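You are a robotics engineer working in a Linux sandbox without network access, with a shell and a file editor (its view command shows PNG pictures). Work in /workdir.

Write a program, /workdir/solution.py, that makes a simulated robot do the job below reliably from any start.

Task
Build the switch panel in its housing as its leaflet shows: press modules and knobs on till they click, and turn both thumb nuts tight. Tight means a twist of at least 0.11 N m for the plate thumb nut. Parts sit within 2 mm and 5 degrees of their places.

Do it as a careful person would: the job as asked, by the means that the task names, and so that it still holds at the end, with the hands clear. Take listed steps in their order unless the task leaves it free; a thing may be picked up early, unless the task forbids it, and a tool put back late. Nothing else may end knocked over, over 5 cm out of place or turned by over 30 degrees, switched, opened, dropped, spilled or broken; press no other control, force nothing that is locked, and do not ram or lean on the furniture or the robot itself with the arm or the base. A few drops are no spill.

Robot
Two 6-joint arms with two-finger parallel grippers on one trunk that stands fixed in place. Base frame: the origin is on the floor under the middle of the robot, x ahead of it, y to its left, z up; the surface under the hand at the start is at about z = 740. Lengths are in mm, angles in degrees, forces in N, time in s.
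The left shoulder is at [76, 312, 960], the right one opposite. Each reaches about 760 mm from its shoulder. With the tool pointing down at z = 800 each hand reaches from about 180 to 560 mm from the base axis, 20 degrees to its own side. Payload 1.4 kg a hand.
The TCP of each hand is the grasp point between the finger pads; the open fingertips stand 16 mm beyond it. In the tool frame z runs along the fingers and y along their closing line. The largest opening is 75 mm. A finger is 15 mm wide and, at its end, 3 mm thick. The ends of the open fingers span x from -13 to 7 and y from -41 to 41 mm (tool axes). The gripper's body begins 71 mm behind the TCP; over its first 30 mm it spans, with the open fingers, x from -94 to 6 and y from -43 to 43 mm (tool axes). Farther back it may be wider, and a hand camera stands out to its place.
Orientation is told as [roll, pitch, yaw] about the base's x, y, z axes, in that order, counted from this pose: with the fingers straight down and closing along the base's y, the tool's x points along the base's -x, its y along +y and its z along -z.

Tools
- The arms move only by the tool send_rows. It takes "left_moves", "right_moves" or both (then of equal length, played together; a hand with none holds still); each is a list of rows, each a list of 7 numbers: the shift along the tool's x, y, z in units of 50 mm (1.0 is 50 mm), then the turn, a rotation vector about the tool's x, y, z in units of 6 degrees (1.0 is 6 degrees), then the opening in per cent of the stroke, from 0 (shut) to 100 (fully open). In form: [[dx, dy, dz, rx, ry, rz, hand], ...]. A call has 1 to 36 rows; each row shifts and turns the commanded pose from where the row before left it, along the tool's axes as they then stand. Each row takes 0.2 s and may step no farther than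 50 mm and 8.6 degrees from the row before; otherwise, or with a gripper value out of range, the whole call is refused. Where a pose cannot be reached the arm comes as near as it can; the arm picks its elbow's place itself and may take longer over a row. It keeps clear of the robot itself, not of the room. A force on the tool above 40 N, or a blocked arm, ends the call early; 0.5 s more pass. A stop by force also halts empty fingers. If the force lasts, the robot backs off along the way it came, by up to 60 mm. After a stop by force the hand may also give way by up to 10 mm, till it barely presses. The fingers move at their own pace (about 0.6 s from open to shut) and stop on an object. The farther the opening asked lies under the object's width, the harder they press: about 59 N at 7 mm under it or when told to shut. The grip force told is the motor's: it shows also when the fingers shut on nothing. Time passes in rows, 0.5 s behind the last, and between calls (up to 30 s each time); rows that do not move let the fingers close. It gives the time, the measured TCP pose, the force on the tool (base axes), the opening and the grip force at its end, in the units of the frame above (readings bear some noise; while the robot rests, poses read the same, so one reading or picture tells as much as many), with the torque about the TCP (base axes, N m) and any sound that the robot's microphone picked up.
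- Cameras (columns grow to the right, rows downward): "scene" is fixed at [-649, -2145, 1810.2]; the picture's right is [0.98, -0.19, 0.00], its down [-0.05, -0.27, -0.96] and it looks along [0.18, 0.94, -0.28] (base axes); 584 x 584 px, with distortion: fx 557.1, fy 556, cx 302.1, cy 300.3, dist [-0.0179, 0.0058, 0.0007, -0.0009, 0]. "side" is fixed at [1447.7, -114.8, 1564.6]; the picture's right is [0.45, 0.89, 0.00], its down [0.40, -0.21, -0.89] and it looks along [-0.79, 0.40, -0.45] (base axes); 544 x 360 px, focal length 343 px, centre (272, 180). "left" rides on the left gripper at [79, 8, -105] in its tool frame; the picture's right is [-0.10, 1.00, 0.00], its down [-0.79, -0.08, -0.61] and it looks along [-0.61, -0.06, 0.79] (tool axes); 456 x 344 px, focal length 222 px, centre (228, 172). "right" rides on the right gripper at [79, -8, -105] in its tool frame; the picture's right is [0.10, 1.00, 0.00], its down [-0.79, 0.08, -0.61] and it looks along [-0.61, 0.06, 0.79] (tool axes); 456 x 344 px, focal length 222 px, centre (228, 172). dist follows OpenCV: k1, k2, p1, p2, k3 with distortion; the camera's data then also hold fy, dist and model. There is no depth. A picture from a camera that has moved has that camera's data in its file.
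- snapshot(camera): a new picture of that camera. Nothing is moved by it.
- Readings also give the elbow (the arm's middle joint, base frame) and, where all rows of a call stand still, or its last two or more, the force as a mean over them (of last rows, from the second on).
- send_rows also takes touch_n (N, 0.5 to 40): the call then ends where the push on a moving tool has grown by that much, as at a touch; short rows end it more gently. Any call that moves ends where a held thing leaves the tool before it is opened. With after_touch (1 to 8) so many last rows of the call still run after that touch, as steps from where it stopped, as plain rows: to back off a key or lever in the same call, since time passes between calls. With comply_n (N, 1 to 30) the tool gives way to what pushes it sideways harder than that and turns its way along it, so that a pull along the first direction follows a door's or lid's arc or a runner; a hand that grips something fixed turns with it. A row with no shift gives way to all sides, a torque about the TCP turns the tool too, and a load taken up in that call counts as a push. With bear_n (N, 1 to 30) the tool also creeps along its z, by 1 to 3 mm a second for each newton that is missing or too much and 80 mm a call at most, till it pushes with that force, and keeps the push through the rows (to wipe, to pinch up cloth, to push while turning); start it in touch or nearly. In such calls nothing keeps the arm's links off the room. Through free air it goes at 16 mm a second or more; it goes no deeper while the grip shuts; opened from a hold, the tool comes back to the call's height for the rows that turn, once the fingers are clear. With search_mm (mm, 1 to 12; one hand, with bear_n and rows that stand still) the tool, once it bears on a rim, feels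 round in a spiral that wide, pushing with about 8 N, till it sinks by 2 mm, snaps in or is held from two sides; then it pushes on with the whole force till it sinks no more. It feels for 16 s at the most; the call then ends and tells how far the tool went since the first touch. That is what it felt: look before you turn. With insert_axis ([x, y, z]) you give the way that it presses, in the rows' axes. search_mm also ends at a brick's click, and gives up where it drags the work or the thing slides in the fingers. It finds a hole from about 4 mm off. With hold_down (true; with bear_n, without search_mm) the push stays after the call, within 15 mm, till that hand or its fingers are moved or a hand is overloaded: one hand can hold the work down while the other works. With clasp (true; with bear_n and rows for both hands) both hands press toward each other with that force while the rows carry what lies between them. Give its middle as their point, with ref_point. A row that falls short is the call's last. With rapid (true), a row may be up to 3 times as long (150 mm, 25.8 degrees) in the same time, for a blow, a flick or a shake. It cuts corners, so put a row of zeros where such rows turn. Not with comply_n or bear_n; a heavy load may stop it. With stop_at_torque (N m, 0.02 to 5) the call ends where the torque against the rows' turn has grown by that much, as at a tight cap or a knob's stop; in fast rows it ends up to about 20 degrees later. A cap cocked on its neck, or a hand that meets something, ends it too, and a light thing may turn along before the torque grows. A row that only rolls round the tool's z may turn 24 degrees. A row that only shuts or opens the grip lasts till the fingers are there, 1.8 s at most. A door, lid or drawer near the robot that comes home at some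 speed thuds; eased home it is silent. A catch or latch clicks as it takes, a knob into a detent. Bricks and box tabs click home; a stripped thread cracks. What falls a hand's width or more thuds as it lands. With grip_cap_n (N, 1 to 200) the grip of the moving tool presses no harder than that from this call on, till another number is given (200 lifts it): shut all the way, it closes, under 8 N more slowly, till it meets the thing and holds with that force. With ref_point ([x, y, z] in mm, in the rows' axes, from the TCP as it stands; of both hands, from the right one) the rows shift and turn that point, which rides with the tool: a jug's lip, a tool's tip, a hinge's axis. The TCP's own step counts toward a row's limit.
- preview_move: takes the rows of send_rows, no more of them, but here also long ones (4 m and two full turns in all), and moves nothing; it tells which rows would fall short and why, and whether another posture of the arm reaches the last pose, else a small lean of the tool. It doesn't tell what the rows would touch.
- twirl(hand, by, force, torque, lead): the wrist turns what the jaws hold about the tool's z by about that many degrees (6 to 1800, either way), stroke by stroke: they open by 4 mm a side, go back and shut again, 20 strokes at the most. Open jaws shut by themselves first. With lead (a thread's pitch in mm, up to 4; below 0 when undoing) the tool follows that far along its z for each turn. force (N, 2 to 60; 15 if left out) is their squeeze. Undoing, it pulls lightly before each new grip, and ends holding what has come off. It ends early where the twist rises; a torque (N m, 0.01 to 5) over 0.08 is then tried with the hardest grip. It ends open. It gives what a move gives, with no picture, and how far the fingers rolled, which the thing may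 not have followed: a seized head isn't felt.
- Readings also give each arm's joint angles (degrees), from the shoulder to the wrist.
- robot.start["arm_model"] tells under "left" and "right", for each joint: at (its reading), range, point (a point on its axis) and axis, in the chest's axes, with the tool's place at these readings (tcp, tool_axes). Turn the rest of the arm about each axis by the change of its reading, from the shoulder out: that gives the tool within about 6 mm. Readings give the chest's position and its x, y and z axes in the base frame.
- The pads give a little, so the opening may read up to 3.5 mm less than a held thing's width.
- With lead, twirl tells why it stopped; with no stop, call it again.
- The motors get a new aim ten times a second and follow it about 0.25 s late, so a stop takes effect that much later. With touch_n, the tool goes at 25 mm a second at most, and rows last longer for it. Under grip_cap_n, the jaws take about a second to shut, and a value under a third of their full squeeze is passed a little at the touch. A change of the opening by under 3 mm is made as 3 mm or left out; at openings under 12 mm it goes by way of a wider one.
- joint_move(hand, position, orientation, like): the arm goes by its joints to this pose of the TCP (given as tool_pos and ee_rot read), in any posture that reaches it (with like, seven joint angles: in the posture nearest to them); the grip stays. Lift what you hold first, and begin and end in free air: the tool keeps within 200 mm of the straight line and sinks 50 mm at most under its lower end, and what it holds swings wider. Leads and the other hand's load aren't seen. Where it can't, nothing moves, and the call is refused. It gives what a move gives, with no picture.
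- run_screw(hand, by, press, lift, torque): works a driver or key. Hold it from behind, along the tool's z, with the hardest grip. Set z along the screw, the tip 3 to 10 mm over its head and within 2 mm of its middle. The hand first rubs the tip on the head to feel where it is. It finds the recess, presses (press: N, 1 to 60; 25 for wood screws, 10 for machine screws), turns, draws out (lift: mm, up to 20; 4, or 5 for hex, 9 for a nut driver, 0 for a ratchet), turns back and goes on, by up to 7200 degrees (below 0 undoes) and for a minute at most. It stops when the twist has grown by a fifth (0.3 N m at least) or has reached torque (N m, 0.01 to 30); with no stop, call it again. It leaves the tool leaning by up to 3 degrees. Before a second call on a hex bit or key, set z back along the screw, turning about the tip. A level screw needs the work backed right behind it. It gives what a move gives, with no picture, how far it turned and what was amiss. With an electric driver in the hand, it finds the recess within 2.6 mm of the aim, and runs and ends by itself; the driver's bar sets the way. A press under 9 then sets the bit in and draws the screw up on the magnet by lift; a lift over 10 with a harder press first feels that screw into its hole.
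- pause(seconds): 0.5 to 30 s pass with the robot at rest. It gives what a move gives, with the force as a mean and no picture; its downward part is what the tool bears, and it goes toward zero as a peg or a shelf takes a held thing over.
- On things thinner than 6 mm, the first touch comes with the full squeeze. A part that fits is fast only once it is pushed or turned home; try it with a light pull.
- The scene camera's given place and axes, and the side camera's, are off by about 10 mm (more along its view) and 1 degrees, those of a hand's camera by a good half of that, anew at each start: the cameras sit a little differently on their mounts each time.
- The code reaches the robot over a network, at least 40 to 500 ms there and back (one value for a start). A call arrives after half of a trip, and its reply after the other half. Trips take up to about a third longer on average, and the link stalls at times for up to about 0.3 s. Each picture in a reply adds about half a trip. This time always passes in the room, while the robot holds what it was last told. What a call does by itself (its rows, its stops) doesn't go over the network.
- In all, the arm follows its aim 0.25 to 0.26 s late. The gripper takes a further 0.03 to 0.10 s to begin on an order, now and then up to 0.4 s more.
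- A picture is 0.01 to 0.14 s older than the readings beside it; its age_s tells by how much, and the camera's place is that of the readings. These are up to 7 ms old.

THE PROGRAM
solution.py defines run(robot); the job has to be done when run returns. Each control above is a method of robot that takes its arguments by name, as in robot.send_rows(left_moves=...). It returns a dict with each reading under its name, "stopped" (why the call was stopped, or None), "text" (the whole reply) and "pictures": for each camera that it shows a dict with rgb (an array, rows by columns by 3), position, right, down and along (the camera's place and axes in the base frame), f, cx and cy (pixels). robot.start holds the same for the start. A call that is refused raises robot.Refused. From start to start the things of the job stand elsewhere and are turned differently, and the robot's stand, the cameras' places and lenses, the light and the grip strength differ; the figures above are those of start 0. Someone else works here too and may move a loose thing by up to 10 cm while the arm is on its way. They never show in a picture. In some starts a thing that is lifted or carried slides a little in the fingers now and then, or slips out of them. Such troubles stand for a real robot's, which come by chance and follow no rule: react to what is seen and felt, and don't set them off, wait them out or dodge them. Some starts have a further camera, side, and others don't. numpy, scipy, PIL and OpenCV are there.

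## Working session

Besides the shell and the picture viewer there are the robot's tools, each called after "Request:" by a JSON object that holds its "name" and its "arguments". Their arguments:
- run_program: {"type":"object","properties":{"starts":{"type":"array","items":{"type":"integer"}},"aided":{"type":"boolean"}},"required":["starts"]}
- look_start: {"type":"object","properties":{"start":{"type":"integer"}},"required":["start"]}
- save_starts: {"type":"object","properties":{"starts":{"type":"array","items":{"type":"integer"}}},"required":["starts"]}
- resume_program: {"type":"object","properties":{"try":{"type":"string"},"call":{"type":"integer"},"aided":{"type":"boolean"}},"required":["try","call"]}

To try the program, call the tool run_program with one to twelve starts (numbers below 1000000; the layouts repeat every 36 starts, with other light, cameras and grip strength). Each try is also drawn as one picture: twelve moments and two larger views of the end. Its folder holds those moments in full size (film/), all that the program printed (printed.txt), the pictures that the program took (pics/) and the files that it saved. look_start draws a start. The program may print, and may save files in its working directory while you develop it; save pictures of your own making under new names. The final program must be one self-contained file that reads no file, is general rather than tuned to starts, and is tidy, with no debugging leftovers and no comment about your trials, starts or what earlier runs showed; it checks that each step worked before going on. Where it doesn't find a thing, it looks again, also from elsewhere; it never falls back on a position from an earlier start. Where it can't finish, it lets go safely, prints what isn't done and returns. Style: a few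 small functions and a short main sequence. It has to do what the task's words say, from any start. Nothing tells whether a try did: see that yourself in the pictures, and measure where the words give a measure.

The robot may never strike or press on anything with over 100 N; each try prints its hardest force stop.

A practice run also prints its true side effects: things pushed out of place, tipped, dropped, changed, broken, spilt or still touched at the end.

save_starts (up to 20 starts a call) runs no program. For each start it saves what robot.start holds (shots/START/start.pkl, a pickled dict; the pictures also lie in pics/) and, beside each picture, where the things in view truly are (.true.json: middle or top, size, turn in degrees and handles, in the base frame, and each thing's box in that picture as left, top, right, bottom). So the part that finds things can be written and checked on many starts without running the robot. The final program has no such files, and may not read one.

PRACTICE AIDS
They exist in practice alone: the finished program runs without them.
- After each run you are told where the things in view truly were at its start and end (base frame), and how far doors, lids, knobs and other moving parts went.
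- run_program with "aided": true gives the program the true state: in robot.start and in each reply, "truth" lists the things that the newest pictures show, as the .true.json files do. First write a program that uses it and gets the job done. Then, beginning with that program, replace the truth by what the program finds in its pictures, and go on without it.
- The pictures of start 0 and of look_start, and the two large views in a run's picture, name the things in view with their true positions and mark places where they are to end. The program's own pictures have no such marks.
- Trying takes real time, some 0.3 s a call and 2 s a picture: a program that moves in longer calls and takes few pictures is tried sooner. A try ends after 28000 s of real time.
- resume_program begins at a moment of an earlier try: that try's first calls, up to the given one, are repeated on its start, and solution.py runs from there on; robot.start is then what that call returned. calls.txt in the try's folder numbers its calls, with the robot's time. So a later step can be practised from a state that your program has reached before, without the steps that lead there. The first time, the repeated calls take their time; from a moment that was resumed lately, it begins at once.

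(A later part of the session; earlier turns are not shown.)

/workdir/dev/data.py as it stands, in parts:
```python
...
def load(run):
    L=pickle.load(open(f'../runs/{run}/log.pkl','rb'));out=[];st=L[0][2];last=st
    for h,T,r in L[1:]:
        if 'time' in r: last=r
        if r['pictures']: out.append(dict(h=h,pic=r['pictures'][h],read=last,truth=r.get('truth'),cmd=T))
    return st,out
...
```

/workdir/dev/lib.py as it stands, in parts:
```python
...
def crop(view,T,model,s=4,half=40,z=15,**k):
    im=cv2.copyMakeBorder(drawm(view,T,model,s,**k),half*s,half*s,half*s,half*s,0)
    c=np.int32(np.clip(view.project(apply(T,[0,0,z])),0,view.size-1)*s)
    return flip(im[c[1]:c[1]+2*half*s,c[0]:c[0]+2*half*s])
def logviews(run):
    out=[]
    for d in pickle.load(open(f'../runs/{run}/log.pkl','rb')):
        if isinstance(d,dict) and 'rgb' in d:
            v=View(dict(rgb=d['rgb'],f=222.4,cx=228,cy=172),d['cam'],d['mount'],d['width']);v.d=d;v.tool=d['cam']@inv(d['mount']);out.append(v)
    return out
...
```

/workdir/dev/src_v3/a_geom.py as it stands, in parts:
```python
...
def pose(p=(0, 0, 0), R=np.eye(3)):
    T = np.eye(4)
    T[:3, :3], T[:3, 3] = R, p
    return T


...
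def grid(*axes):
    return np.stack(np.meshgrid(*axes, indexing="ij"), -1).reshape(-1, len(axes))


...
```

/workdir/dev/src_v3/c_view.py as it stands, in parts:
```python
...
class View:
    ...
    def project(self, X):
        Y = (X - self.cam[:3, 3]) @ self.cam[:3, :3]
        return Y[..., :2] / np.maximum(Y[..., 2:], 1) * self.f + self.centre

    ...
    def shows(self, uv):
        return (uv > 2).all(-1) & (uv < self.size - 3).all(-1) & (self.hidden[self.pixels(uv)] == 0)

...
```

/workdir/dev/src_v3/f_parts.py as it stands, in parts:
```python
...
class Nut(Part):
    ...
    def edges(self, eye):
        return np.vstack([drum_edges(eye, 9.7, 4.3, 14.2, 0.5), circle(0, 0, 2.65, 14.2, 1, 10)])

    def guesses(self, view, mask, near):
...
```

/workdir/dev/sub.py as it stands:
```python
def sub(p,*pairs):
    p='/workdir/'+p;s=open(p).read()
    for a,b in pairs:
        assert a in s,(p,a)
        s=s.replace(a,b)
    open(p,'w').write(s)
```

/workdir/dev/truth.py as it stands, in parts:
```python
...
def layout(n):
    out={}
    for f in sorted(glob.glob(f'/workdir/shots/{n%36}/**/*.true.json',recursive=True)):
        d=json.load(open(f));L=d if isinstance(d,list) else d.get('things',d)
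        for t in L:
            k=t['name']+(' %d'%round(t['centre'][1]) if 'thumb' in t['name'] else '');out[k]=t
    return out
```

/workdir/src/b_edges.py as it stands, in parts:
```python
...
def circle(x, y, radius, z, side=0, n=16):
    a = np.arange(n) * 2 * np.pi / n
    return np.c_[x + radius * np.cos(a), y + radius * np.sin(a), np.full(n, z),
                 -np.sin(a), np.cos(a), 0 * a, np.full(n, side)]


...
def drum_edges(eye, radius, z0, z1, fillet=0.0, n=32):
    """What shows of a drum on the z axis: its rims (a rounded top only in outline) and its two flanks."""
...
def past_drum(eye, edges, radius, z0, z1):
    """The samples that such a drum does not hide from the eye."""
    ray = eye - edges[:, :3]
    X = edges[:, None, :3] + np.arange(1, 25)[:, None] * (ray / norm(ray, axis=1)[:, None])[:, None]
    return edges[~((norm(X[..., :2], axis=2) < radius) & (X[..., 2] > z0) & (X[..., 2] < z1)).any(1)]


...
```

```bash
cd /workdir; cat src/h_handle.py src/i_fit.py; cat dev/m1.py dev/m2.py dev/m3.py dev/build.sh
```

```text
# ---------------------------------------------------------------- picking

SURVEY = {"left": ((330, 230, 960, 0, 5), (430, 260, 960, 0, 28), (420, 120, 930, -25, 15),
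                   (400, 330, 940, -25, 15), (330, 110, 940, 20, 10), (480, 150, 930, 15, 30)),
          "right": ((380, -120, 880, 0, 0), (420, -100, 930, 25, 15), (360, -30, 900, -15, 5),
                    (470, -170, 890, 0, 25), (350, -200, 900, 20, 5))}


def rise(arm, z=860):
    if arm.pose[2, 3] < z - 5:
        arm.move(moved(arm.pose, (0, 0, z - arm.pose[2, 3])), step=20, rest=2, push=0)


def park(arm):
    goal = hand_at((300, 330 if arm.side == "left" else -330, 950))
    if norm(gap(goal, arm.pose)) > 30:
        rise(arm, 880)
        arm.grip = 100.0
        arm.move(goal)


def sole(arms, arm):
    """Gets the other arm out of this one's way."""
    for other in arms:
        if other is not arm:
            park(other)
    return arm


def sightings(arm, panel, parts, expected=None):
    """Takes a picture; for each part, by how much it scored over `sure`, and its place."""
    view = arm.look()
    view.hide(apply(arm.housing, grid([-73, 73], [-73, 73], [-43, 2])))
    for part in panel.parts:
        if part.fitted:
            view.hide_part(arm.housing @ pose(part.seat), part)
    found = []
    for part in parts:
        wish = apply(arm.housing, part.seat) if expected is None else expected[:3, 3]
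        score, T = max(part.spot(view, expected), default=(0, np.eye(4)),
                       key=lambda f: min(f[0], part.sure + 0.12) - norm(f[1][:3, 3] - wish) / 1000)
        found.append((score - part.sure, inv(arm.housing) @ upright(T[:3, 3], (yaw_of(T) + 90) % 180 - 90)))
    return found


def survey(arm, panel, parts):
    """Looks from one place after another until all the parts have been seen well."""
    arm.grip = 100.0
    for x, y, z, yaw, lean in SURVEY[arm.side]:
        parts = [part for part in parts if part.score < 0.12]
        if parts:
            arm.move(hand_at((x, y, z), yaw, lean))
            for part, (score, place) in zip(parts, sightings(arm, panel, parts)):
                if score > part.score:
                    part.score, part.place = score, place
                    note("survey", part.name, score, place[:3, 3], yaw_of(place))


def search(arms, panel, part):
    """Looks for a part that is not where it was, first on the side where it was."""
    side = "left" if part.place is not None and part.place[1, 3] > -30 else "right"
    part.score, part.place = 0, None
    for arm in sorted(arms, key=lambda a: a.side != side):
        if part.score < 0.12:
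            survey(sole(arms, arm), panel, [part])
    if part.place is None:
        raise Failed(f"the {part.name} was not found")


def facing(arm, part, place):
    """The part's pose in the base frame; a round one is turned to face the shoulder."""
    T = arm.housing @ place
    x, y = T[:2, 3] - arm.points[0, :2]
    return T @ upright((0, 0, 0), np.degrees(np.arctan2(y, x)) - yaw_of(T)) if part.is_round else T


def seat_of(arm, part):
    return facing(arm, part, pose(part.seat))


def choose_lean(arm, part):
    """The steepest hand that reaches both the part and its seat without stretching the arm."""
    seat = seat_of(arm, part)
    places = [facing(arm, part, part.place), seat @ upright((0, 0, part.rim + 20))]
    places += [seat @ upright((0, 0, 0), s * part.swing) for s in (1, -1)]
    for elbow, leans in ((44, (32, 35, 38, 41, 44)), (32, (44, 47)), (27, (47, 50, 53, 56))):
        for lean in leans:
            if all(arm.reaches(T @ part.grasp(lean), elbow) for T in places):
                return lean
    return 57


def choose_arm(arms, part):
    return min(arms, key=lambda a: (choose_lean(a, part), norm(seat_of(a, part)[:3, 3] - a.points[0])))


def approach(arm, panel, part):
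    """Brings the open fingers round the part, looking on the way. False if it is not where it was."""
    arm.anchor()
    arm.grip = 100.0
    for height in (65, 30, 0):
        grasp, T = part.grasp(choose_lean(arm, part)), facing(arm, part, part.place)
        goal = moved(T @ grasp, T[:3, 0] * -0.4 * height + [0, 0, height])
        if height:
            arm.move(goal)
        else:
            arm.grip = min(100.0, (part.size + part.room) / 0.75)
            arm.move(moved(goal, (0, 0, 30)), moved(goal, (0, 0, 20)), step=10)
            n = arm.settle(goal, (2, part.room / 6, 3, 2, 2, 2), height=16)
            arm.land(goal, (0, 0, 0), -1)
            note("down", n, gap(arm.pose, goal), "lean", choose_lean(arm, part))
            arm.settle(goal, (1.5, 1, 2, 1.5, 2, 1.5))
        part.score, place = sightings(arm, panel, [part], T)[0]
        note("spot", height, part.score, gap(place, part.place))
        if part.score <= 0:
            return False
        jump, part.place = norm(gap(place, part.place)[:3]), place
        if jump > 8 + height / 2:
            return False
    note("settle", arm.settle(facing(arm, part, part.place) @ grasp, (1, 0.7, 1.2, 1.5, 2, 1)))
    return True


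def holds(arm, part):
    return abs(arm.width - part.size) < 2.5


def pick(arms, panel, part):
    """Takes the part from wherever it lies now and lifts it. Returns the arm that holds it."""
    for _ in range(6):
        if part.score <= 0:
            search(arms, panel, part)
        arm = sole(arms, choose_arm(arms, part))
        if approach(arm, panel, part):
            arm.held = inv(arm.pose) @ facing(arm, part, part.place)
            arm.jaws(0, grip_cap_n=200)
            note("shut", arm.side, arm.width)
            if holds(arm, part):
                arm.weight = part.weight
                rise(arm, 875)
                return arm
            arm.jaws(part.size + part.room)
            arm.held = None
        rise(arm)
    raise Failed(f"the {part.name} could not be picked up")


def let_go(arm, part):
    arm.held, arm.weight = None, 0
    arm.jaws(part.size + 8)
    back = arm.pose[:3, 0] * [1, 1, 0]
    arm.move(moved(arm.pose, 5 * back + [0, 0, 25]), moved(arm.pose, 20 * back + [0, 0, 60]), step=10, push=0)


def put_back(arm, part):
    """Sets the held part down where it was taken from."""
    goal = facing(arm, part, part.place) @ inv(arm.held)
    rise(arm, 875)
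    arm.move(moved(goal, (0, 0, 875 - goal[2, 3])), moved(goal, (0, 0, 20)), step=25)
    arm.settle(goal, height=12)
    arm.land(goal, (0, 0, 0), 2)
    let_go(arm, part)


# ---------------------------------------------------------------- fitting

CLICKS = {"snap", "click"}


def find_panel(arm, view, panel):
    """Updates where the housing is, as this arm's readings have it here."""
    prior = upright(arm.housing[:3, 3], yaw_of(arm.housing))
    share, T = pin_down(view, prior, panel, (3, 3, 3), (0,), (3, 3, 3, 0.5, 0.5, 0.5))
    if share > 0.5:
        arm.housing = T
    return share, gap(T, prior)


def rehearse(arm, panel, part):
    """Measures the housing with the empty hand held as it will hold the part over it."""
    arm.grip = 100.0
    goal = seat_of(arm, part) @ pose((0, 0, part.rim + 20)) @ part.grasp(choose_lean(arm, part))
    arm.move(moved(goal, (-25, 0, 25)), goal)
    for _ in range(2):
        arm.settle(goal, (2, 2, 3, 2, 2, 2))
        note("rehearse", *find_panel(arm, arm.look(), panel), gap(arm.pose, goal))
    rise(arm, 875)


def measure(arm, panel, part):
    """Looks at the held part and, unless that covers it, at the panel; updates where they are."""
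    if not holds(arm, part):
        raise Slipped
    view, guess = arm.look(), arm.pose @ arm.held
    score, T = pin_down(view, guess, part, (3, 3, 3), (0,), (1, 1, 1, 0.3, 0.3, 0.3))
    arm.held = inv(arm.pose) @ T
    view.hide_part(T, part)
    seen = find_panel(arm, view, panel) if part is not panel.plate else ()
    note("measure", score, gap(T, guess), *seen, "off", off_seat(arm, part))


def off_seat(arm, part):
    """How far the held part is off its seat, along the seat's axes."""
    seat = seat_of(arm, part)
    return (gap(arm.pose @ arm.held, seat).reshape(2, 3) @ seat[:3, :3]).ravel()


def over_seat(arm, part, x, y, z):
    """The tool pose that has the held part this far off its seat."""
    return seat_of(arm, part) @ pose((x, y, z)) @ inv(arm.held)


def height_on_axis(arm, part, T):
    """How far off the seat's axis, and how high over the seat, the line of sight to a round part passes.

    A picture tells that far better than it tells the part's distance.
    """
    eye, p = apply(inv(seat_of(arm, part)), [(arm.pose @ arm.mount)[:3, 3], T[:3, 3]])
    ray = p - eye
    p = p - ray * (p[:2] @ ray[:2]) / (ray[:2] @ ray[:2])
    note("  axis", norm(p[:2]), p[2])
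    return norm(p[:2]), p[2]


def bear(arm, part, x, y):
    """Lands the part on the rim and bears on it lightly. Returns the aim that does so."""
    at = arm.held[:3, 3]
    aim = arm.land(over_seat(arm, part, x, y, part.rim), at, 2) + arm.load(arm.angles, (0, 0, -3), at)
    note("  landed", off_seat(arm, part) - [0, 0, part.rim, 0, 0, 0])
    arm.send([aim], 2)
    return aim


def peck(arm, panel, part, x, y):
    """Whether a round part slides onto its pin at this spot."""
    bear(arm, part, x, y)
    note("  peck", off_seat(arm, part) - [0, 0, part.rim, 0, 0, 0])
    housing = arm.housing
    measure(arm, panel, part)
    aside, height = height_on_axis(arm, part, arm.pose @ arm.held)
    near = norm(off_seat(arm, part)[:2]) < 5
    arm.housing = housing
    return near and aside < 2 and height < part.rim - part.drop


def stir(arm, panel, part, x, y):
    """Whether a flat part drops in at this spot as it is stirred on the rim, harder each turn."""
    aim, q = bear(arm, part, x, y), arm.angles
    for turn in range(7):
        off = off_seat(arm, part)
        note("  stir", turn, off - [0, 0, part.rim, 0, 0, 0])
        if off[2] < part.rim - part.drop:
            return True
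        if norm(off[:2]) > 5 or turn == 6:
            return False
        a = (turn + np.arange(1, 9) / 8) * 2 * np.pi
        radius = 0.8 + 0.55 * a / (2 * np.pi)
        arm.send([aim + arm.load(q, f, arm.held[:3, 3]) for f in np.c_[radius * np.cos(a), radius * np.sin(a), 0 * a]], 0)


def enter(arm, panel, part):
    """Starts the held part into or onto its counterpart, trying round the place seen."""
    arm.move(over_seat(arm, part, -25, 0, part.rim + 40), over_seat(arm, part, 0, 0, part.rim + 16), step=25)
    measure(arm, panel, part)
    spots = np.array([(0, 0), (-1, 0), (1, 0), (0, 0.7), (0, -0.7), (-2, 0), (2, 0), (0, 0)])
    for x, y in 2 * spots if part.is_round else spots + (0.5, 0):
        at = arm.held[:3, 3]
        arm.move(over_seat(arm, part, x, y, part.rim + 8), push=0)
        n = arm.settle(over_seat(arm, part, x, y, part.rim), (1, 1, 2.5, 1, 1.5, 1), at, 6)
        measure(arm, panel, part)
        m = arm.settle(over_seat(arm, part, x, y, part.rim), (0.5, 0.4, 2.5, 1, 1.5, 0.7), at, 4.5)
        note("settled", x, y, n, m, off_seat(arm, part))
        if (peck if part.is_round else stir)(arm, panel, part, x, y):
            return True
    return False


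def relax(arm):
    """Takes the load off the arm without moving the tool."""
    for _ in range(2):
        arm.send([arm.aim_for(arm.angles, np.zeros(6))], 2)


def press(arm, part, pushes):
    """Slides the part home and presses, push after push, until it clicks. Returns how high it stayed."""
    arm.heard, arm.weight = set(), 0
    x, y = off_seat(arm, part)[:2] + [0.6, 0]
    goal = over_seat(arm, part, x, y, 0)
    arm.move(goal, step=4, push=3)
    q = arm.solve(goal, arm.angles)[0]
    for push in pushes:
        note("  press", push, off_seat(arm, part), arm.force, arm.heard)
        if arm.heard & CLICKS:
            break
        arm.send([arm.aim_for(q, arm.heading) + arm.load(q, (0, 0, -push), arm.held[:3, 3])], 3)
    height = off_seat(arm, part)[2]
    arm.send([arm.aim_for(q, np.zeros(6))], 3)
    relax(arm)
    note("pressed", height, off_seat(arm, part), arm.heard)
    return height


def click_home(arm, panel, part):
    press(arm, part, (8, 13, 18, 23, 28, 32))
    return bool(arm.heard & CLICKS)


def lay_down(arm, panel, part):
    return press(arm, part, (5, 9)) < 3


def is_down(arm, panel, nut):
    """Whether the picture shows the nut at the foot of its stud."""
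    view, seat = arm.look(), seat_of(arm, nut)
    score, T = pin_down(view, seat, nut, (3, 3, 6), (0,), (2, 2, 5, 0.3, 0.3, 0.3))
    view.hide_part(T, nut)
    note("is_down", score, *find_panel(arm, view, panel))
    aside, height = height_on_axis(arm, nut, T)
    return score > 0.5 and aside < 2.5 and height < 1.8


def stroke(arm, nut, hold, grip):
    """Takes a new hold of the nut and turns it on; yields the twist read after every 20 degrees."""
    arm.jaws(nut.size + 15)
    arm.move(*map(hold, range(-30, nut.swing + 1, 10)), push=0)
    arm.settle(hold(nut.swing), (2, 2, 2.5, 3, 3, 4), tries=5)
    arm.jaws(0, grip_cap_n=grip)
    for angle in range(nut.swing - 20, -nut.swing - 1, -20):
        if holds(arm, nut) and arm.move(hold(angle + 10), hold(angle), push=1, turn=5.1, rest=2):
            yield arm.moment[2] + np.cross(arm.pose[:3, 3] - seat_of(arm, nut)[:3, 3], arm.force)[2] / 1000
    note("  stroke", grip, arm.width, gap(arm.pose, hold(angle)), arm.band[1:4], arm.centre[1:4])
    arm.move(arm.pose, push=0, rest=1)


def screw_down(arm, panel, nut):
    """Runs the nut down stroke by stroke, until the twist has risen well over that of idle turning."""
    lean, seat = choose_lean(arm, nut), seat_of(arm, nut)

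    def hold(angle):
        return seat @ upright((0, 0, -1.5), angle) @ nut.grasp(lean)
    arm.move(*[seat @ upright((0, 0, 5), -a) @ inv(arm.held) for a in range(0, nut.swing + 1, 10)], push=2, turn=5.1)
    relax(arm)
    arm.held, twists, grip = None, [], 30
    for _ in range(50):
        for twist in stroke(arm, nut, hold, grip):
            twists.append(twist)
            rises = np.sort(twists) - min(np.median(twists), 0.17)
            if len(rises) > 8 and rises[-2] > 0.18:
                note("  tight", np.array(twists[-8:]) * 10)
                relax(arm)
                arm.jaws(nut.size + 15)
                arm.move(moved(hold(0), (0, 0, 10)), push=0)
                return is_down(arm, panel, nut)
        note("     ", np.array(twists[-4:]) * 10)
        if twists and max(twists[-4:]) > np.median(twists) + 0.1:
            grip = min(grip + 7, 51)
    return False


def fit(arms, panel, part):
    """Fits one part; after a mishap it starts over."""
    secure = {Plate: lay_down, Nut: screw_down}.get(type(part), click_home)
    for _ in range(4):
        note("=====", part.name)
        if part.score <= 0:
            search(arms, panel, part)
        if part is panel.plate:
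            rehearse(sole(arms, choose_arm(arms, part)), panel, part)
        arm = pick(arms, panel, part)
        try:
            part.fitted = enter(arm, panel, part) and secure(arm, panel, part)
        except Slipped:
            note("SLIPPED")
            part.score = 0
        if part.fitted or arm.held is None or not holds(arm, part):
            let_go(arm, part)
        else:
            put_back(arm, part)
        if part.fitted:
            return
    raise Failed(f"the {part.name} is not in its place")


def run(robot):
    arms, panel = [Arm(robot, "left"), Arm(robot, "right")], Panel()
    try:
        for arm in reversed(arms):
            calibrate(sole(arms, arm), panel)
            survey(arm, panel, panel.parts)
        for part in panel.parts:
            fit(arms, panel, part)
            checkpoint(arms, panel)
    except Failed as problem:
        print("Not done:", problem)
    finally:
        save(*arms, panel)
    for arm in arms:
        park(arm)
    print(NOW[0])
def run(robot):
    *arms,panel=restore(robot)
    try:
        for part in panel.parts:
            if not part.fitted:
                fit(arms, panel, part)
                checkpoint(arms, panel)
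    except Failed as problem:
        print("Not done:", problem)
    finally:
        save(*arms, panel)
    for arm in arms:
        park(arm)
def run(robot):
    arms, panel = [Arm(robot, "left"), Arm(robot, "right")], Panel()
    try:
        for arm in reversed(arms):
            calibrate(sole(arms, arm), panel)
            survey(arm, panel, panel.parts)
        for part in panel.modules:
            fit(arms, panel, part)
            checkpoint(arms, panel)
    except Failed as problem:
        print("Not done:", problem)
    finally:
        save(*arms, panel)
    for arm in arms:
        park(arm)
#!/bin/sh
# usage: build.sh experiment.py
cat /workdir/src/[a-y]_*.py /workdir/dev/hooks.py "$1" > /workdir/solution.py
```

```bash
cd /workdir; cat dev/hooks.py dev/lib.py dev/resume.py dev/odd.py dev/brief.sh dev/sub.py dev/last.py dev/truth.py dev/k12.py dev/k13.py dev/k16.py; ls runs | tail -40
```

```text
import pickle
np.set_printoptions(precision=1,suppress=True,linewidth=200)
LOG=[];NOTES=[];SENDS=[];NOW=[0,0]
def dump():
    pickle.dump(LOG,open('log.pkl','wb'));pickle.dump(SENDS,open('sends.pkl','wb'));open('notes.txt','w').write('\n'.join(NOTES)+'\n')
def note(*a):
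    NOTES.append('%4d %3d '%(NOW[0],len(LOG)-1)+' '.join('%.2f'%x if isinstance(x,(float,np.floating)) else re.sub(r'\s+',' ',str(x)).replace('[ ','[') for x in a))
def P(x,y,z,yaw=0,lean=0): return hand_at((x,y,z),yaw,lean)
_look=Arm.look
def look(self,tag=''):
    v=_look(self);LOG.append(dict(tag=tag,side=self.side,rgb=np.uint8(v.rgb),cam=v.cam,mount=self.mount,width=self.width,link=self.link.copy(),offset=self.offset.copy(),housing=self.housing,held=self.held,time=self.reply['time']));return v
Arm.look=look
_send=Arm.send
def send(self,aims,rest=2,**o):
    q0,a0=self.q.copy(),self.aim.copy();r=_send(self,aims,rest,**o);NOW[0]=self.reply['time']
    SENDS.append(dict(side=self.side,q0=q0,a0=a0,aims=aims,rest=rest,q=self.q.copy(),heading=self.heading.copy(),band=self.band.copy(),centre=self.centre.copy(),force=self.force,moment=self.moment,time=NOW[0],width=self.width))
    if not r: note('STOP',str(self.reply['stopped'])[:110],self.force)
    if 'out of reach' in self.reply['text']: note('REACH')
    h=re.findall('heard: .*',self.reply['text'])
    if h: note('   ',h)
    return r
Arm.send=send
def truth(robot,name):
    T=robot.snapshot(camera='side' if 'side' in robot.start['pictures'] else 'scene').get('truth',[])
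    return [(t['centre'],t['yaw'],t['tilt'],t['foot_top_z']) for t in T if t['name'].startswith(name)]
def sound(arm): return [l for l in arm.reply['text'].split('\n') if not l.startswith(('left','right','time','chest'))]
def state(arm): return {k:getattr(arm,k) for k in ('offset','link','band','centre','heading','grip','aim','command','mount','told_mount','housing','held','weight','zero','points','axes','home','limits')}
def save(L,R,panel):
    dump();pickle.dump(dict(left=state(L),right=state(R),fitted=sum(p.fitted for p in panel.parts)),open('state.pkl','wb'))

def checkpoint(arms,panel):
    n=sum(p.fitted for p in panel.parts)
    pickle.dump(dict(left=state(arms[0]),right=state(arms[1]),fitted=n,time=NOW[0],places=[(p.place,p.score) for p in panel.parts]),open('state%d.pkl'%n,'wb'))
import glob,pickle,sys,time
for f in sorted(glob.glob('/workdir/src/[a-y]_*.py')): exec(compile(open(f).read(),f,'exec'))
from data import *
np.set_printoptions(precision=2,suppress=True,linewidth=190)
def drawm(view,T,model,s=2,col=(0,255,255),out=None,mask=False):
    if out is None:
        im=np.uint8(view.rgb[:,:,::-1]).copy()
        if mask: im[view.hidden>0]=im[view.hidden>0]//2+np.uint8([60,0,60])
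        out=cv2.resize(im,None,fx=s,fy=s,interpolation=cv2.INTER_CUBIC)
    if T is not None:
      for p in view.project(apply(T,view.edges_of(T,model)[:,:3])):
        if np.abs(p).max()<2000: cv2.circle(out,tuple(np.int32(((p+0.5)*s-0.5)*16)),14,col,-1,16,4)
    return out
def flip(im): return cv2.rotate(im,cv2.ROTATE_180)
def crop(view,T,model,s=4,half=40,z=15,**k):
    im=cv2.copyMakeBorder(drawm(view,T,model,s,**k),half*s,half*s,half*s,half*s,0)
    c=np.int32(np.clip(view.project(apply(T,[0,0,z])),0,view.size-1)*s)
    return flip(im[c[1]:c[1]+2*half*s,c[0]:c[0]+2*half*s])
def logviews(run):
    out=[]
    for d in pickle.load(open(f'../runs/{run}/log.pkl','rb')):
        if isinstance(d,dict) and 'rgb' in d:
            v=View(dict(rgb=d['rgb'],f=222.4,cx=228,cy=172),d['cam'],d['mount'],d['width']);v.d=d;v.tool=d['cam']@inv(d['mount']);out.append(v)
    return out
def bundle(items,make,p0,psd,spread,its=5,reach=2):
    """items: [view,T,extra]; make(p,extra)->model(eye); returns p"""
    p=np.array(p0,float);m=len(p);T0=[i[1] for i in items]
    for it in range(its):
        N=m+6*len(items);A=np.zeros((N,N));b=np.zeros(N);res=[]
        for i,(v,T,x) in enumerate(items):
            eye=apply(inv(T),v.cam[:3,3]);E,vis=make(p,x,eye);n,off,sh=v.match(T,E,reach);ok=~np.isnan(off)&vis;uv=v.project(apply(T,E[:,:3]))
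            def f(z):
                E2=make(p+z[:m],x,eye)[0]
                return ((v.project(apply(moved(T,z[m:m+3],z[m+3:]),E2[:,:3]))-uv)*n).sum(1)[ok] if len(E2)==len(E) else np.zeros(ok.sum())
            J=np.array([f(e*1e-4)/1e-4 for e in np.eye(m+6)]).T;r=off[ok];w=1/(1+(r/.4)**2)/.4**2;k=np.r_[0:m,m+6*i:m+6+6*i]
            A[np.ix_(k,k)]+=J.T@(J*w[:,None]);b[k]+=J.T@(w*r);res.append(np.median(np.abs(r)))
            pw=1/np.array(spread)**2;A[k[m:],k[m:]]+=pw;g=gap(T0[i],T);b[k[m:]]+=pw*g
        pw=1/np.array(psd)**2;A[:m,:m]+=np.diag(pw);b[:m]+=pw*(p0-p)
        x=np.linalg.solve(A,b);p+=x[:m]
        for i,z in enumerate(items): z[1]=moved(z[1],x[m+6*i:m+3+6*i],x[m+3+6*i:m+6+6*i])
    print('res',np.median(res),np.max(res),'\np',p,'\nsd',np.sqrt(np.diag(inv(A))[:m]));return p
def hits(v,T,model,s=4,box=None):
    out=cv2.resize(np.uint8(v.rgb[:,:,::-1]),None,fx=s,fy=s,interpolation=cv2.INTER_CUBIC)
    E=v.edges_of(T,model);n,off,sh=v.match(T,E,1.5);uv=v.project(apply(T,E[:,:3]))
    for p,o,k in zip(uv,off,sh):
        if k: cv2.circle(out,tuple(np.int32(((p+0.5)*s-0.5)*16)),26,(255,0,255) if np.isnan(o) else (0,255,255) if abs(o)<.5 else (0,0,255),-1,16,4)
    out=flip(out)
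    return out if box is None else out[box[1]*s:box[3]*s,box[0]*s:box[2]*s]
def logarm(run,side):
    a=Arm.__new__(Arm);a.__dict__.update(pickle.load(open(f'../runs/{run}/state.pkl','rb'))[side]);a.side=side;return a
def sends(run): return pickle.load(open(f'../runs/{run}/sends.pkl','rb'))
"""usage: resume.py run experiment.py [n fitted] -> solution.py with that run's saved state; prints the call to resume at"""
import sys,base64,glob,pickle
run,exp=sys.argv[1:3];n=sys.argv[3] if len(sys.argv)>3 else ''
raw=open(f'/workdir/runs/{run}/state{n}.pkl','rb').read();blob=base64.b64encode(raw).decode()
src=''.join(open(f).read() for f in sorted(glob.glob('/workdir/src/[a-y]_*.py')))+open('/workdir/dev/hooks.py').read()
src+=f'''
import base64
STATE=pickle.loads(base64.b64decode("{blob}"))
def restore(robot):
    arms=[]
    for side in ('left','right'):
        a=Arm.__new__(Arm);a.weight=0;a.__dict__.update(STATE[side]);a.robot,a.side,a.heard=robot,side,set();a.read(robot.start);arms.append(a)
    panel=Panel()
    for p in panel.parts[:STATE.get('fitted',6)]: p.fitted=True
    for p,(place,score) in zip(panel.parts,STATE.get('places',[])): p.place,p.score=place,score
    return arms+[panel]
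'''
open('/workdir/solution.py','w').write(src+open(exp).read())
t=pickle.loads(raw).get('time',1e9)
print([l for l in open(f'/workdir/runs/{run}/calls.txt') if 'send_rows' in l and float(l.split()[1])<t+.4][-1])
"""odd events of the runs with this prefix"""
import sys,glob,re
for r in sorted(glob.glob('/workdir/runs/'+sys.argv[1]+'*')):
    L=open(r+'/notes.txt').read().split('\n');out=[];part='';tries=0;seen=set()
    for l in L:
        w=l.split()
        if len(w)<3: continue
        nums=[float(x) for x in re.findall(r'-?\d+\.?\d*',' '.join(w[3:]))]
        if w[2]=='=====':
            if tries>2: out.append('%s: %d tries'%(part,tries))
            part=' '.join(w[3:5]);tries=0
            if part in seen and part!='thumb nut': out.append('%s again %s'%(w[0],part))
            seen.add(part)
        if w[2]=='settled': tries+=1
        if w[2] in('STOP','SLIPPED','REACH'): out.append('%s v%s %s %s'%(w[0],w[1],part,re.sub(r'stopped in |\(the readings.*|; the commanded.*','',' '.join(w[2:]))[:75]))
        if w[2]=='spot' and (nums[1]<0.05 or max(map(abs,nums[2:4]))>14): out.append('%s v%s %s spot %s %s %s'%(w[0],w[1],part,w[3],w[4],nums[2:4]))
        if w[2]=='measure' and (nums[0]<.55 or max(map(abs,nums[1:4]))>1.6): out.append('%s v%s %s measure %s %s'%(w[0],w[1],part,w[3],nums[1:7]))
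        if w[2]=='settled' and max(nums[2:4])>90: out.append('%s %s unsettled'%(w[0],part))
    print(r.split('/')[-1],'t=%s'%[l for l in L if l.strip()][-1].split()[0]);
    for o in out[:int(sys.argv[2]) if len(sys.argv)>2 else 10]: print('    ',o)
#!/bin/sh
# notes without the idle strokes
awk '/  stroke|^ *[0-9]+ +-?[0-9]+   *\[/{n++; keep[n%4]=$0; next} {if(n){print "   ..." n/2 " strokes"; for(i=n-3;i<=n;i++) if(i>0) print keep[i%4]; n=0} print}' /workdir/runs/$1/notes.txt | cut -c1-160
def sub(p,*pairs):
    p='/workdir/'+p;s=open(p).read()
    for a,b in pairs:
        assert a in s,(p,a)
        s=s.replace(a,b)
    open(p,'w').write(s)
from lib import *
V=logviews(sys.argv[1]);ks=[int(k) for k in sys.argv[2].split(',')];b=[int(k) for k in sys.argv[3].split(',')] if len(sys.argv)>3 else (0,0,456,344);s=float(sys.argv[4]) if len(sys.argv)>4 else 1
sheet([flip(np.uint8(V[k].rgb[:,:,::-1])) for k in ks],'../v/a.png',int(1830//((b[2]-b[0])*s)),s,b,[k%len(V) for k in ks])
import glob,json,pickle,numpy as np
def layout(n):
    out={}
    for f in sorted(glob.glob(f'/workdir/shots/{n%36}/**/*.true.json',recursive=True)):
        d=json.load(open(f));L=d if isinstance(d,list) else d.get('things',d)
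        for t in L:
            k=t['name']+(' %d'%round(t['centre'][1]) if 'thumb' in t['name'] else '');out[k]=t
    return out
from lib import *
from truth import layout
class R: pass
st=pickle.load(open('../shots/0/start.pkl','rb'));r=R();r.start=st
arms=[Arm(r,'left'),Arm(r,'right')]
for n in range(36):
    L=layout(n);pl=[t for k,t in L.items() if 'cover plate' in k][0]['centre'];H=upright((pl[0]-30,pl[1]+215,783))
    for a in arms: a.housing=H
    panel=Panel();row=[]
    mods={k.split()[0]:t for k,t in L.items() if 'module' in k}
    for i,m in enumerate(panel.modules):
        if m.colour not in mods: row.append('   --   ');continue
        t=mods[m.colour];m.place=inv(H)@upright((*t['centre'][:2],740),(t['yaw']+180)%180-90)
        a=choose_arm(arms,m);l=choose_lean(a,m);T=H@m.place@m.grasp(l)
        stub=apply(T,(110,0,-150));cam=apply(T,(88,0,-98))
        near=min([norm(cam[:2]-mods[o.colour]['centre'][:2]) for o in panel.modules[i+1:] if o.colour in mods]+[999])
        row.append('%s%d x%3d s%3d%s'%(a.side[0],l,t['centre'][0],stub[0],' cam%d,%d'%(near,cam[2]) if near<50 else ''))
    print(n,H[:2,3],' | '.join(row))
from lib import *
from truth import layout
import multiprocessing as mp
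def one(r):
    n=int(r.split('start')[1]);L=layout(n);V=logviews(r);panel=Panel();out=[]
    notes=open(f'../runs/{r}/notes.txt').read().split('\n');last=int([l for l in notes if '=====' in l][0].split()[1])
    for k,v in enumerate(V[:last+1]):
        if v.d['housing'] is None: continue
        v.hide(apply(v.d['housing'], grid([-73, 73], [-73, 73], [-43, 2])))
        for p in panel.parts[:8]+panel.knobs:
            true=[t['centre'] for name,t in L.items() if all(w in name for w in p.name.split())]
            for s,T in p.spot(v):
                d=min([norm(T[:2,3]-t[:2]) for t in true]+[999])
                out.append((r,k,p.name,s-p.sure,d,T[:3,3]))
    return out
if __name__=='__main__':
    runs=[r.split('/')[-1] for r in sorted(glob.glob('../runs/031_*')+glob.glob('../runs/02[1-4]_*')) if 'calibrated' in open(r+'/notes.txt').read()]+sys.argv[1:]
    res=sum(mp.Pool(2).map(one,runs),[])
    for name in dict.fromkeys(x[2] for x in res):
        good=[x[3] for x in res if x[2]==name and x[4]<18];bad=sorted([x for x in res if x[2]==name and x[4]>=18],key=lambda x:-x[3])
        print('%-14s good n=%d'%(name,len(good)),np.percentile(good,[10,30,50,90]),'bad n=%d'%len(bad),[(x[0][4:],x[1],round(float(x[3]),2),np.int32(x[5][:2]).tolist()) for x in bad[:2]])
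from lib import *
def nutviews():
    out=[]
    for r in ('031_start1009','031_start1012','031_start1033','030_start169','029_start169'):
        V=logviews(r);part='';first=None
        for l in open(f'../runs/{r}/notes.txt'):
            w=l.split()
            if len(w)>2 and w[2]=='=====': part=w[-1];first=None
            if part=='nut' and len(w)>2 and w[2]=='measure':
                v=V[int(w[1])]
                if first is None: first=v.d['held']
                out.append((r,int(w[1]),v,first))
    return out
if __name__=='__main__':
    def parts(p,eye):
        R,z0,z1,f,hub,zh=p
        return [drum_edges(eye,R,z0,z1,f),circle(0,0,2.65,z1,1,10),drum_edges(eye,hub,zh,z0-.5,0,20)]
    p0=[9.7,4.3,14.2,.5,6.5,0]
    def make(p,x,eye):
        P=parts(p,eye);E=np.vstack(P);ok=past_drum(eye,np.c_[P[2],np.arange(len(P[2]))],9.7,4.3,14.2)[:,-1].astype(int)
        vis=np.ones(len(E),bool);vis[-len(P[2]):]=False;vis[len(E)-len(P[2])+ok]=True
        return E,vis
    def model(p):
        return lambda eye:(lambda E,v:E[v])(*make(p,0,eye))
    items=[]
    for r,k,v,h in nutviews():
        s,T=pin_down(v,v.tool@h,model(p0),(2,2,2),(0,),(1,1,1,.3,.3,.3));items.append([v,T,0])
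    p=bundle(items,make,p0,[.5,1,.01,.3,1,1],(1,1,1,.3,.3,.3))
    ims=[crop(v,T,model(p),5,26,z=7) for v,T,_ in items][::2][:14]
    ims+=[0*ims[0]]*(14-len(ims))
    cv2.imwrite('../v/a.png',np.vstack([np.hstack(ims[:7]),np.hstack(ims[7:])]))
    print([round(v.fit(T,model(p),(1,1,1,.3,.3,.3),(2,1.5))[1],2) for v,T,_ in items])
    print(np.array([(inv(v.tool)@T)[1,3] for v,T,_ in items]))
013_start0
014_start0
015_start0
016_start0
016_start40
016_start61
017_start0
018_start0
019_start0
020_start0
021_start0
022_start0
023_start140
023_start169
024_start140
025_start140
026_start140
027_start140
028_start169
029_start169
030_start169
031_start1009
031_start1010
031_start1012
031_start1013
031_start1014
031_start1033
032_start1014
033_start1015
033_start1016
033_start1018
033_start1019
033_start1020
033_start1021
033_start1022
033_start1023
033_start1024
033_start1026
033_start1027
033_start1028
```

View /workdir/start0/pics/000_side.png

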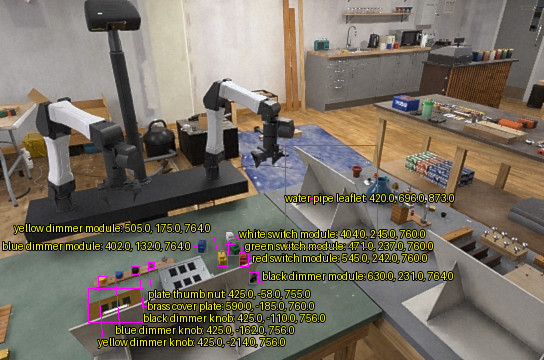

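```bash
cd /workdir/dev; python - <<'E'
from sub import sub
sub('src/f_parts.py',("""        return np.vstack([drum_edges(eye, 9.7, 4.3, 14.2, 0.5), circle(0, 0, 2.65, 14.2, 1, 10)])
""","""        body = 9.4, 4.1, 14.2
        return np.vstack([drum_edges(eye, *body), circle(0, 0, 2.65, 14.2, 1, 10),
                          past_drum(eye, drum_edges(eye, 6.4, 0.2, 3.8, n=20), *body)])
"""))
E
time python k13.py; cat data.py; ls ../shots/0 ../shots/0/pics; python -c "
import json;d=json.load(open('/workdir/shots/5/pics/000_scene.true.json'));print(json.dumps(d)[:1500])"
```

```text
blue module    good n=28 [0.29 0.34 0.37 0.43] bad n=38 [('start1033', 16, -0.11, [464, 124]), ('start169', 16, -0.15, [462, 123])]
black module   good n=16 [-0.    0.16  0.22  0.31] bad n=107 [('start1014', 7, 0.36, [627, 197]), ('start1009', 7, 0.34, [559, 251])]
green module   good n=21 [0.06 0.23 0.3  0.43] bad n=3 [('start1012', 10, -0.3, [374, 221]), ('start1009', 7, -0.33, [426, 203])]
yellow module  good n=26 [0.03 0.27 0.38 0.45] bad n=90 [('start1014', 5, 0.46, [498, 188]), ('start1014', 7, 0.45, [501, 191])]
cover plate    good n=38 [0.15 0.19 0.21 0.26] bad n=51 [('start1014', 15, 0.04, [577, -200]), ('start169', 7, -0.24, [894, 115])]
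thumb nut      good n=49 [0.21 0.23 0.25 0.28] bad n=2 [('start140', 8, -0.17, [550, -58]), ('start1033', 17, -0.17, [496, 349])]
yellow knob    good n=27 [-0.17  0.15  0.19  0.25] bad n=51 [('start140', 8, -0.09, [898, -87]), ('start1033', 10, -0.12, [524, 226])]
blue knob      good n=33 [0.24 0.28 0.28 0.28] bad n=3 [('start1014', 7, -0.48, [527, 231]), ('start169', 16, -0.72, [464, 111])]
black knob     good n=33 [0.11 0.22 0.24 0.28] bad n=82 [('start1033', 16, 0.02, [681, 284]), ('start169', 17, -0.04, [704, 285])]
white module   good n=16 [0.07 0.35 0.37 0.39] bad n=60 [('start1033', 10, 0.14, [502, 351]), ('start169', 10, 0.13, [504, 354])]
red module     good n=12 [0.05 0.3  0.35 0.4 ] bad n=7 [('start1014', 7, 0.4, [646, 279]), ('start1014', 5, 0.32, [639, 270])]
import pickle,sys,cv2,numpy as np
sys.path.insert(0,'..');from tools_view import sheet
def load(run):
    L=pickle.load(open(f'../runs/{run}/log.pkl','rb'));out=[];st=L[0][2];last=st
    for h,T,r in L[1:]:
        if 'time' in r: last=r
        if r['pictures']: out.append(dict(h=h,pic=r['pictures'][h],read=last,truth=r.get('truth'),cmd=T))
    return st,out
def upr(rgb): return cv2.rotate(rgb[:,:,::-1].copy(),cv2.ROTATE_180)
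RUNS=['010_start%d'%s for s in(3,40,61,79,122)]
../shots/0:
pics
start.pkl

../shots/0/pics:
000_left.json
000_left.png
000_left.true.json
000_right.json
000_right.png
000_right.true.json
000_scene.json
000_scene.png
000_scene.true.json
000_side.json
000_side.png
000_side.true.json
{"time_s": 0.0, "things": [{"name": "brass cover plate", "centre": [590.0, -185.0, 760.0], "size": [150.0, 150.0, 16.0], "yaw": -90.0, "tilt": 0, "foot_top_z": [752.0, 768.0], "box": [467, 399, 533, 426]}, {"name": "black dimmer module", "centre": [658.0, 226.0, 764.0], "size": [27.0, 48.0, 49.0], "yaw": -73.0, "tilt": 0, "foot_top_z": [740.0, 789.0], "box": [462, 351, 476, 364]}, {"name": "white switch module", "centre": [491.0, 348.0, 760.0], "size": [27.0, 48.0, 41.0], "yaw": -70.0, "tilt": 0, "foot_top_z": [740.0, 781.0], "box": [412, 342, 425, 354]}, {"name": "blue dimmer module", "centre": [362.0, 96.0, 764.0], "size": [27.0, 48.0, 49.0], "yaw": -68.0, "tilt": 0, "foot_top_z": [740.0, 789.0], "box": [397, 368, 411, 382]}, {"name": "red switch module", "centre": [632.0, 297.0, 760.0], "size": [27.0, 48.0, 41.0], "yaw": -108.0, "tilt": 0, "foot_top_z": [740.0, 781.0], "box": [450, 345, 462, 357]}, {"name": "yellow dimmer module", "centre": [545.0, 208.0, 764.0], "size": [27.0, 48.0, 49.0], "yaw": -70.0, "tilt": 0, "foot_top_z": [740.0, 789.0], "box": [436, 354, 450, 367]}, {"name": "green switch module", "centre": [466.0, 227.0, 760.0], "size": [27.0, 48.0, 41.0], "yaw": -73.0, "tilt": 0, "foot_top_z": [740.0, 781.0], "box": [414, 354, 428, 366]}, {"name": "plate thumb nut", "centre": [425.0, -6.0, 755.0], "size": [19.0, 19.0, 14.0], "yaw": -90.0, "tilt": 0, "foot_top_z": [748.0, 762.0], "box": [427, 385, 433, 391]}, {"name": "plate thumb nut", "centre": [426.0, -44.0, 75
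real	0m56.489s
user	1m40.327s
sys	0m2.329s
```

```bash
cd /workdir/dev; cat > k17.py <<'E'
from lib import *
from truth import layout
print({k:(t['centre'],t['size']) for k,t in layout(5).items() if 'leaflet' in k})
ims=[]
for r in sorted(glob.glob('../runs/033_*'))+sorted(glob.glob('../runs/031_*')):
    r=r.split('/')[-1];V=logviews(r)[:40]
    n=int(r.split('start')[1]);L=[t for k,t in layout(n).items() if 'leaflet' in k and 'switch' in k]
    if not L: print(r,'none');continue
    c=np.array(L[0]['centre'])
    best=None
    for v in V:
        uv=v.project(c);d=norm(c-v.cam[:3,3])
        if (uv>10).all() and (uv<v.size-10).all() and (best is None or d<best[0]): best=(d,v,uv)
    if best: ims.append(crop(best[1],pose(c),lambda e:np.zeros((0,7)),1,130,z=0))
print(len(ims))
ims+=[0*ims[0]]*(18-len(ims))
cv2.imwrite('../v/a.png',np.vstack([np.hstack(ims[i:i+6]) for i in (0,6,12)]))
E
python k17.py; ls /workdir /workdir/v | head -80
```

```text
{'water pipe leaflet': ([420.0, 696.0, 873.0], [420.0, 193.0, 265.0])}
033_start1015 none
033_start1016 none
033_start1018 none
033_start1019 none
033_start1020 none
033_start1021 none
033_start1022 none
033_start1023 none
033_start1024 none
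033_start1026 none
033_start1027 none
033_start1028 none
031_start1009 none
031_start1010 none
031_start1012 none
031_start1013 none
031_start1014 none
031_start1033 none
0
/workdir:
dev
pics
runs
shots
solution.py
src
start0
tools_view.py
v

/workdir/v:
a.png
b.png
c.png
d.pngTraceback (most recent call last):
  File "/workdir/dev/k17.py", line 16, in <module>
    ims+=[0*ims[0]]*(18-len(ims))
            ~~~^^^
IndexError: list index out of range
```

```bash
cd /workdir; ls pics | head -30; ls pics | wc -l; python - <<'E'
import json,glob,collections
c=collections.Counter()
for f in glob.glob('/workdir/shots/*/pics/*.true.json'):
    for t in json.load(open(f))['things']: c[t['name']]+=1
print(c)
E
```

```text
0
Counter({'plate thumb nut': 288, 'brass cover plate': 144, 'white switch module': 144, 'blue dimmer module': 144, 'red switch module': 144, 'yellow dimmer module': 144, 'green switch module': 144, 'black dimmer knob': 144, 'blue dimmer knob': 144, 'yellow dimmer knob': 144, 'black dimmer module': 140, 'water pipe leaflet': 88, 'copper lock lever': 64, 'black lock lever': 52, 'brass lock lever': 52, 'dead bolt': 20})
```

Request:
{"name": "look_start", "arguments": {"start": 1042}}

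```text
time: 0.0
left_tool_pos: [336.1, 209.2, 976.4]
left_ee_rot: [0.1, -0.1, -0.5]
left_wrist_force: [-1.0, -0.2, -0.8]
left_moment: [0.0, 0.0, -0.03]
left_grip_width: 75.0
left_finger_force: 0.1
left_joint angles: [16.0, 13.2, 0.0, 90.7, 76.1, 90.2, 15.5]
left_elbow: [137.2, 278.0, 1217.2]
right_tool_pos: [308.4, -124.7, 977.1]
right_ee_rot: [-0.2, -0.1, 0.8]
right_wrist_force: [0.7, 0.5, 0.3]
right_moment: [-0.03, -0.03, -0.02]
right_grip_width: 75.0
right_finger_force: 0.1
right_joint angles: [31.2, 15.1, 0.0, 88.0, 76.8, 90.2, 30.3]
right_elbow: [136.1, -254.0, 1215.2]
chest position: [0.1, 0.0, 959.9]
chest axes: [[1.0, -0.0004, 0.0], [0.0004, 1.0, 0.0], [0.0, 0.0, 1.0]]
pictures: runs/034_start1042/pics/000_scene.png, runs/034_start1042/pics/000_right.png, runs/034_start1042/pics/000_left.png, runs/034_start1042/pics/000_side.png
```

View /workdir/runs/034_start1042/pics/000_scene.png

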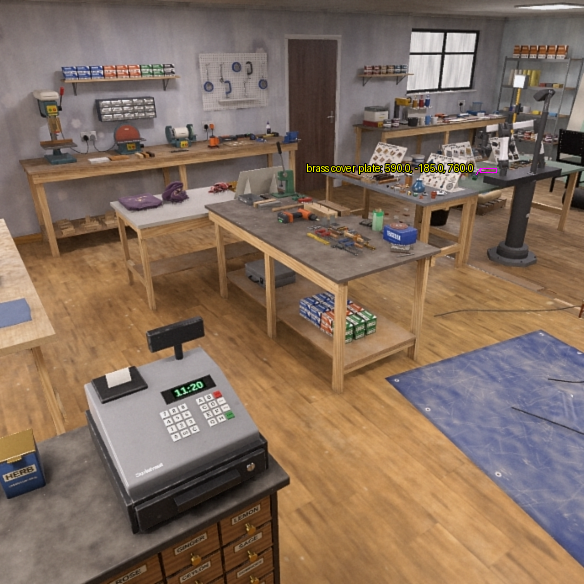

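View /workdir/runs/034_start1042/pics/000_left.png

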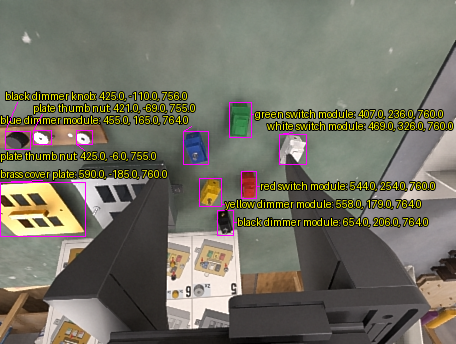

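```bash
cd /workdir/dev; cat > k17.py <<'E'
from lib import *
ims=[]
for r in sorted(glob.glob('../runs/033_*'))+sorted(glob.glob('../runs/031_*')):
    r=r.split('/')[-1];V=[v for v in logviews(r)[:22] if v.d['housing'] is not None]
    best=None
    for v in V:
        H=v.d['housing']
        G=grid(np.arange(-0,260,1.),np.arange(260,-260,-1.))
        X=np.c_[830+G[:,0]*0.35,H[1,3]+G[:,1],745+G[:,0]*0.94]
        uv=v.project(X);s=v.shows(uv).mean()
        if best is None or s>best[0]: best=(s,v,uv)
    if best:
        ims.append(cv2.remap(np.uint8(best[1].rgb[:,:,::-1]),np.float32(best[2].reshape(260,520,2)),None,cv2.INTER_CUBIC)[::-1])
print(len(ims))
ims+=[0*ims[0]]*(18-len(ims))
cv2.imwrite('../v/a.png',np.vstack([np.hstack(ims[i:i+3]) for i in (0,3,6,9)]))
E
python k17.py
```

```text
18
```

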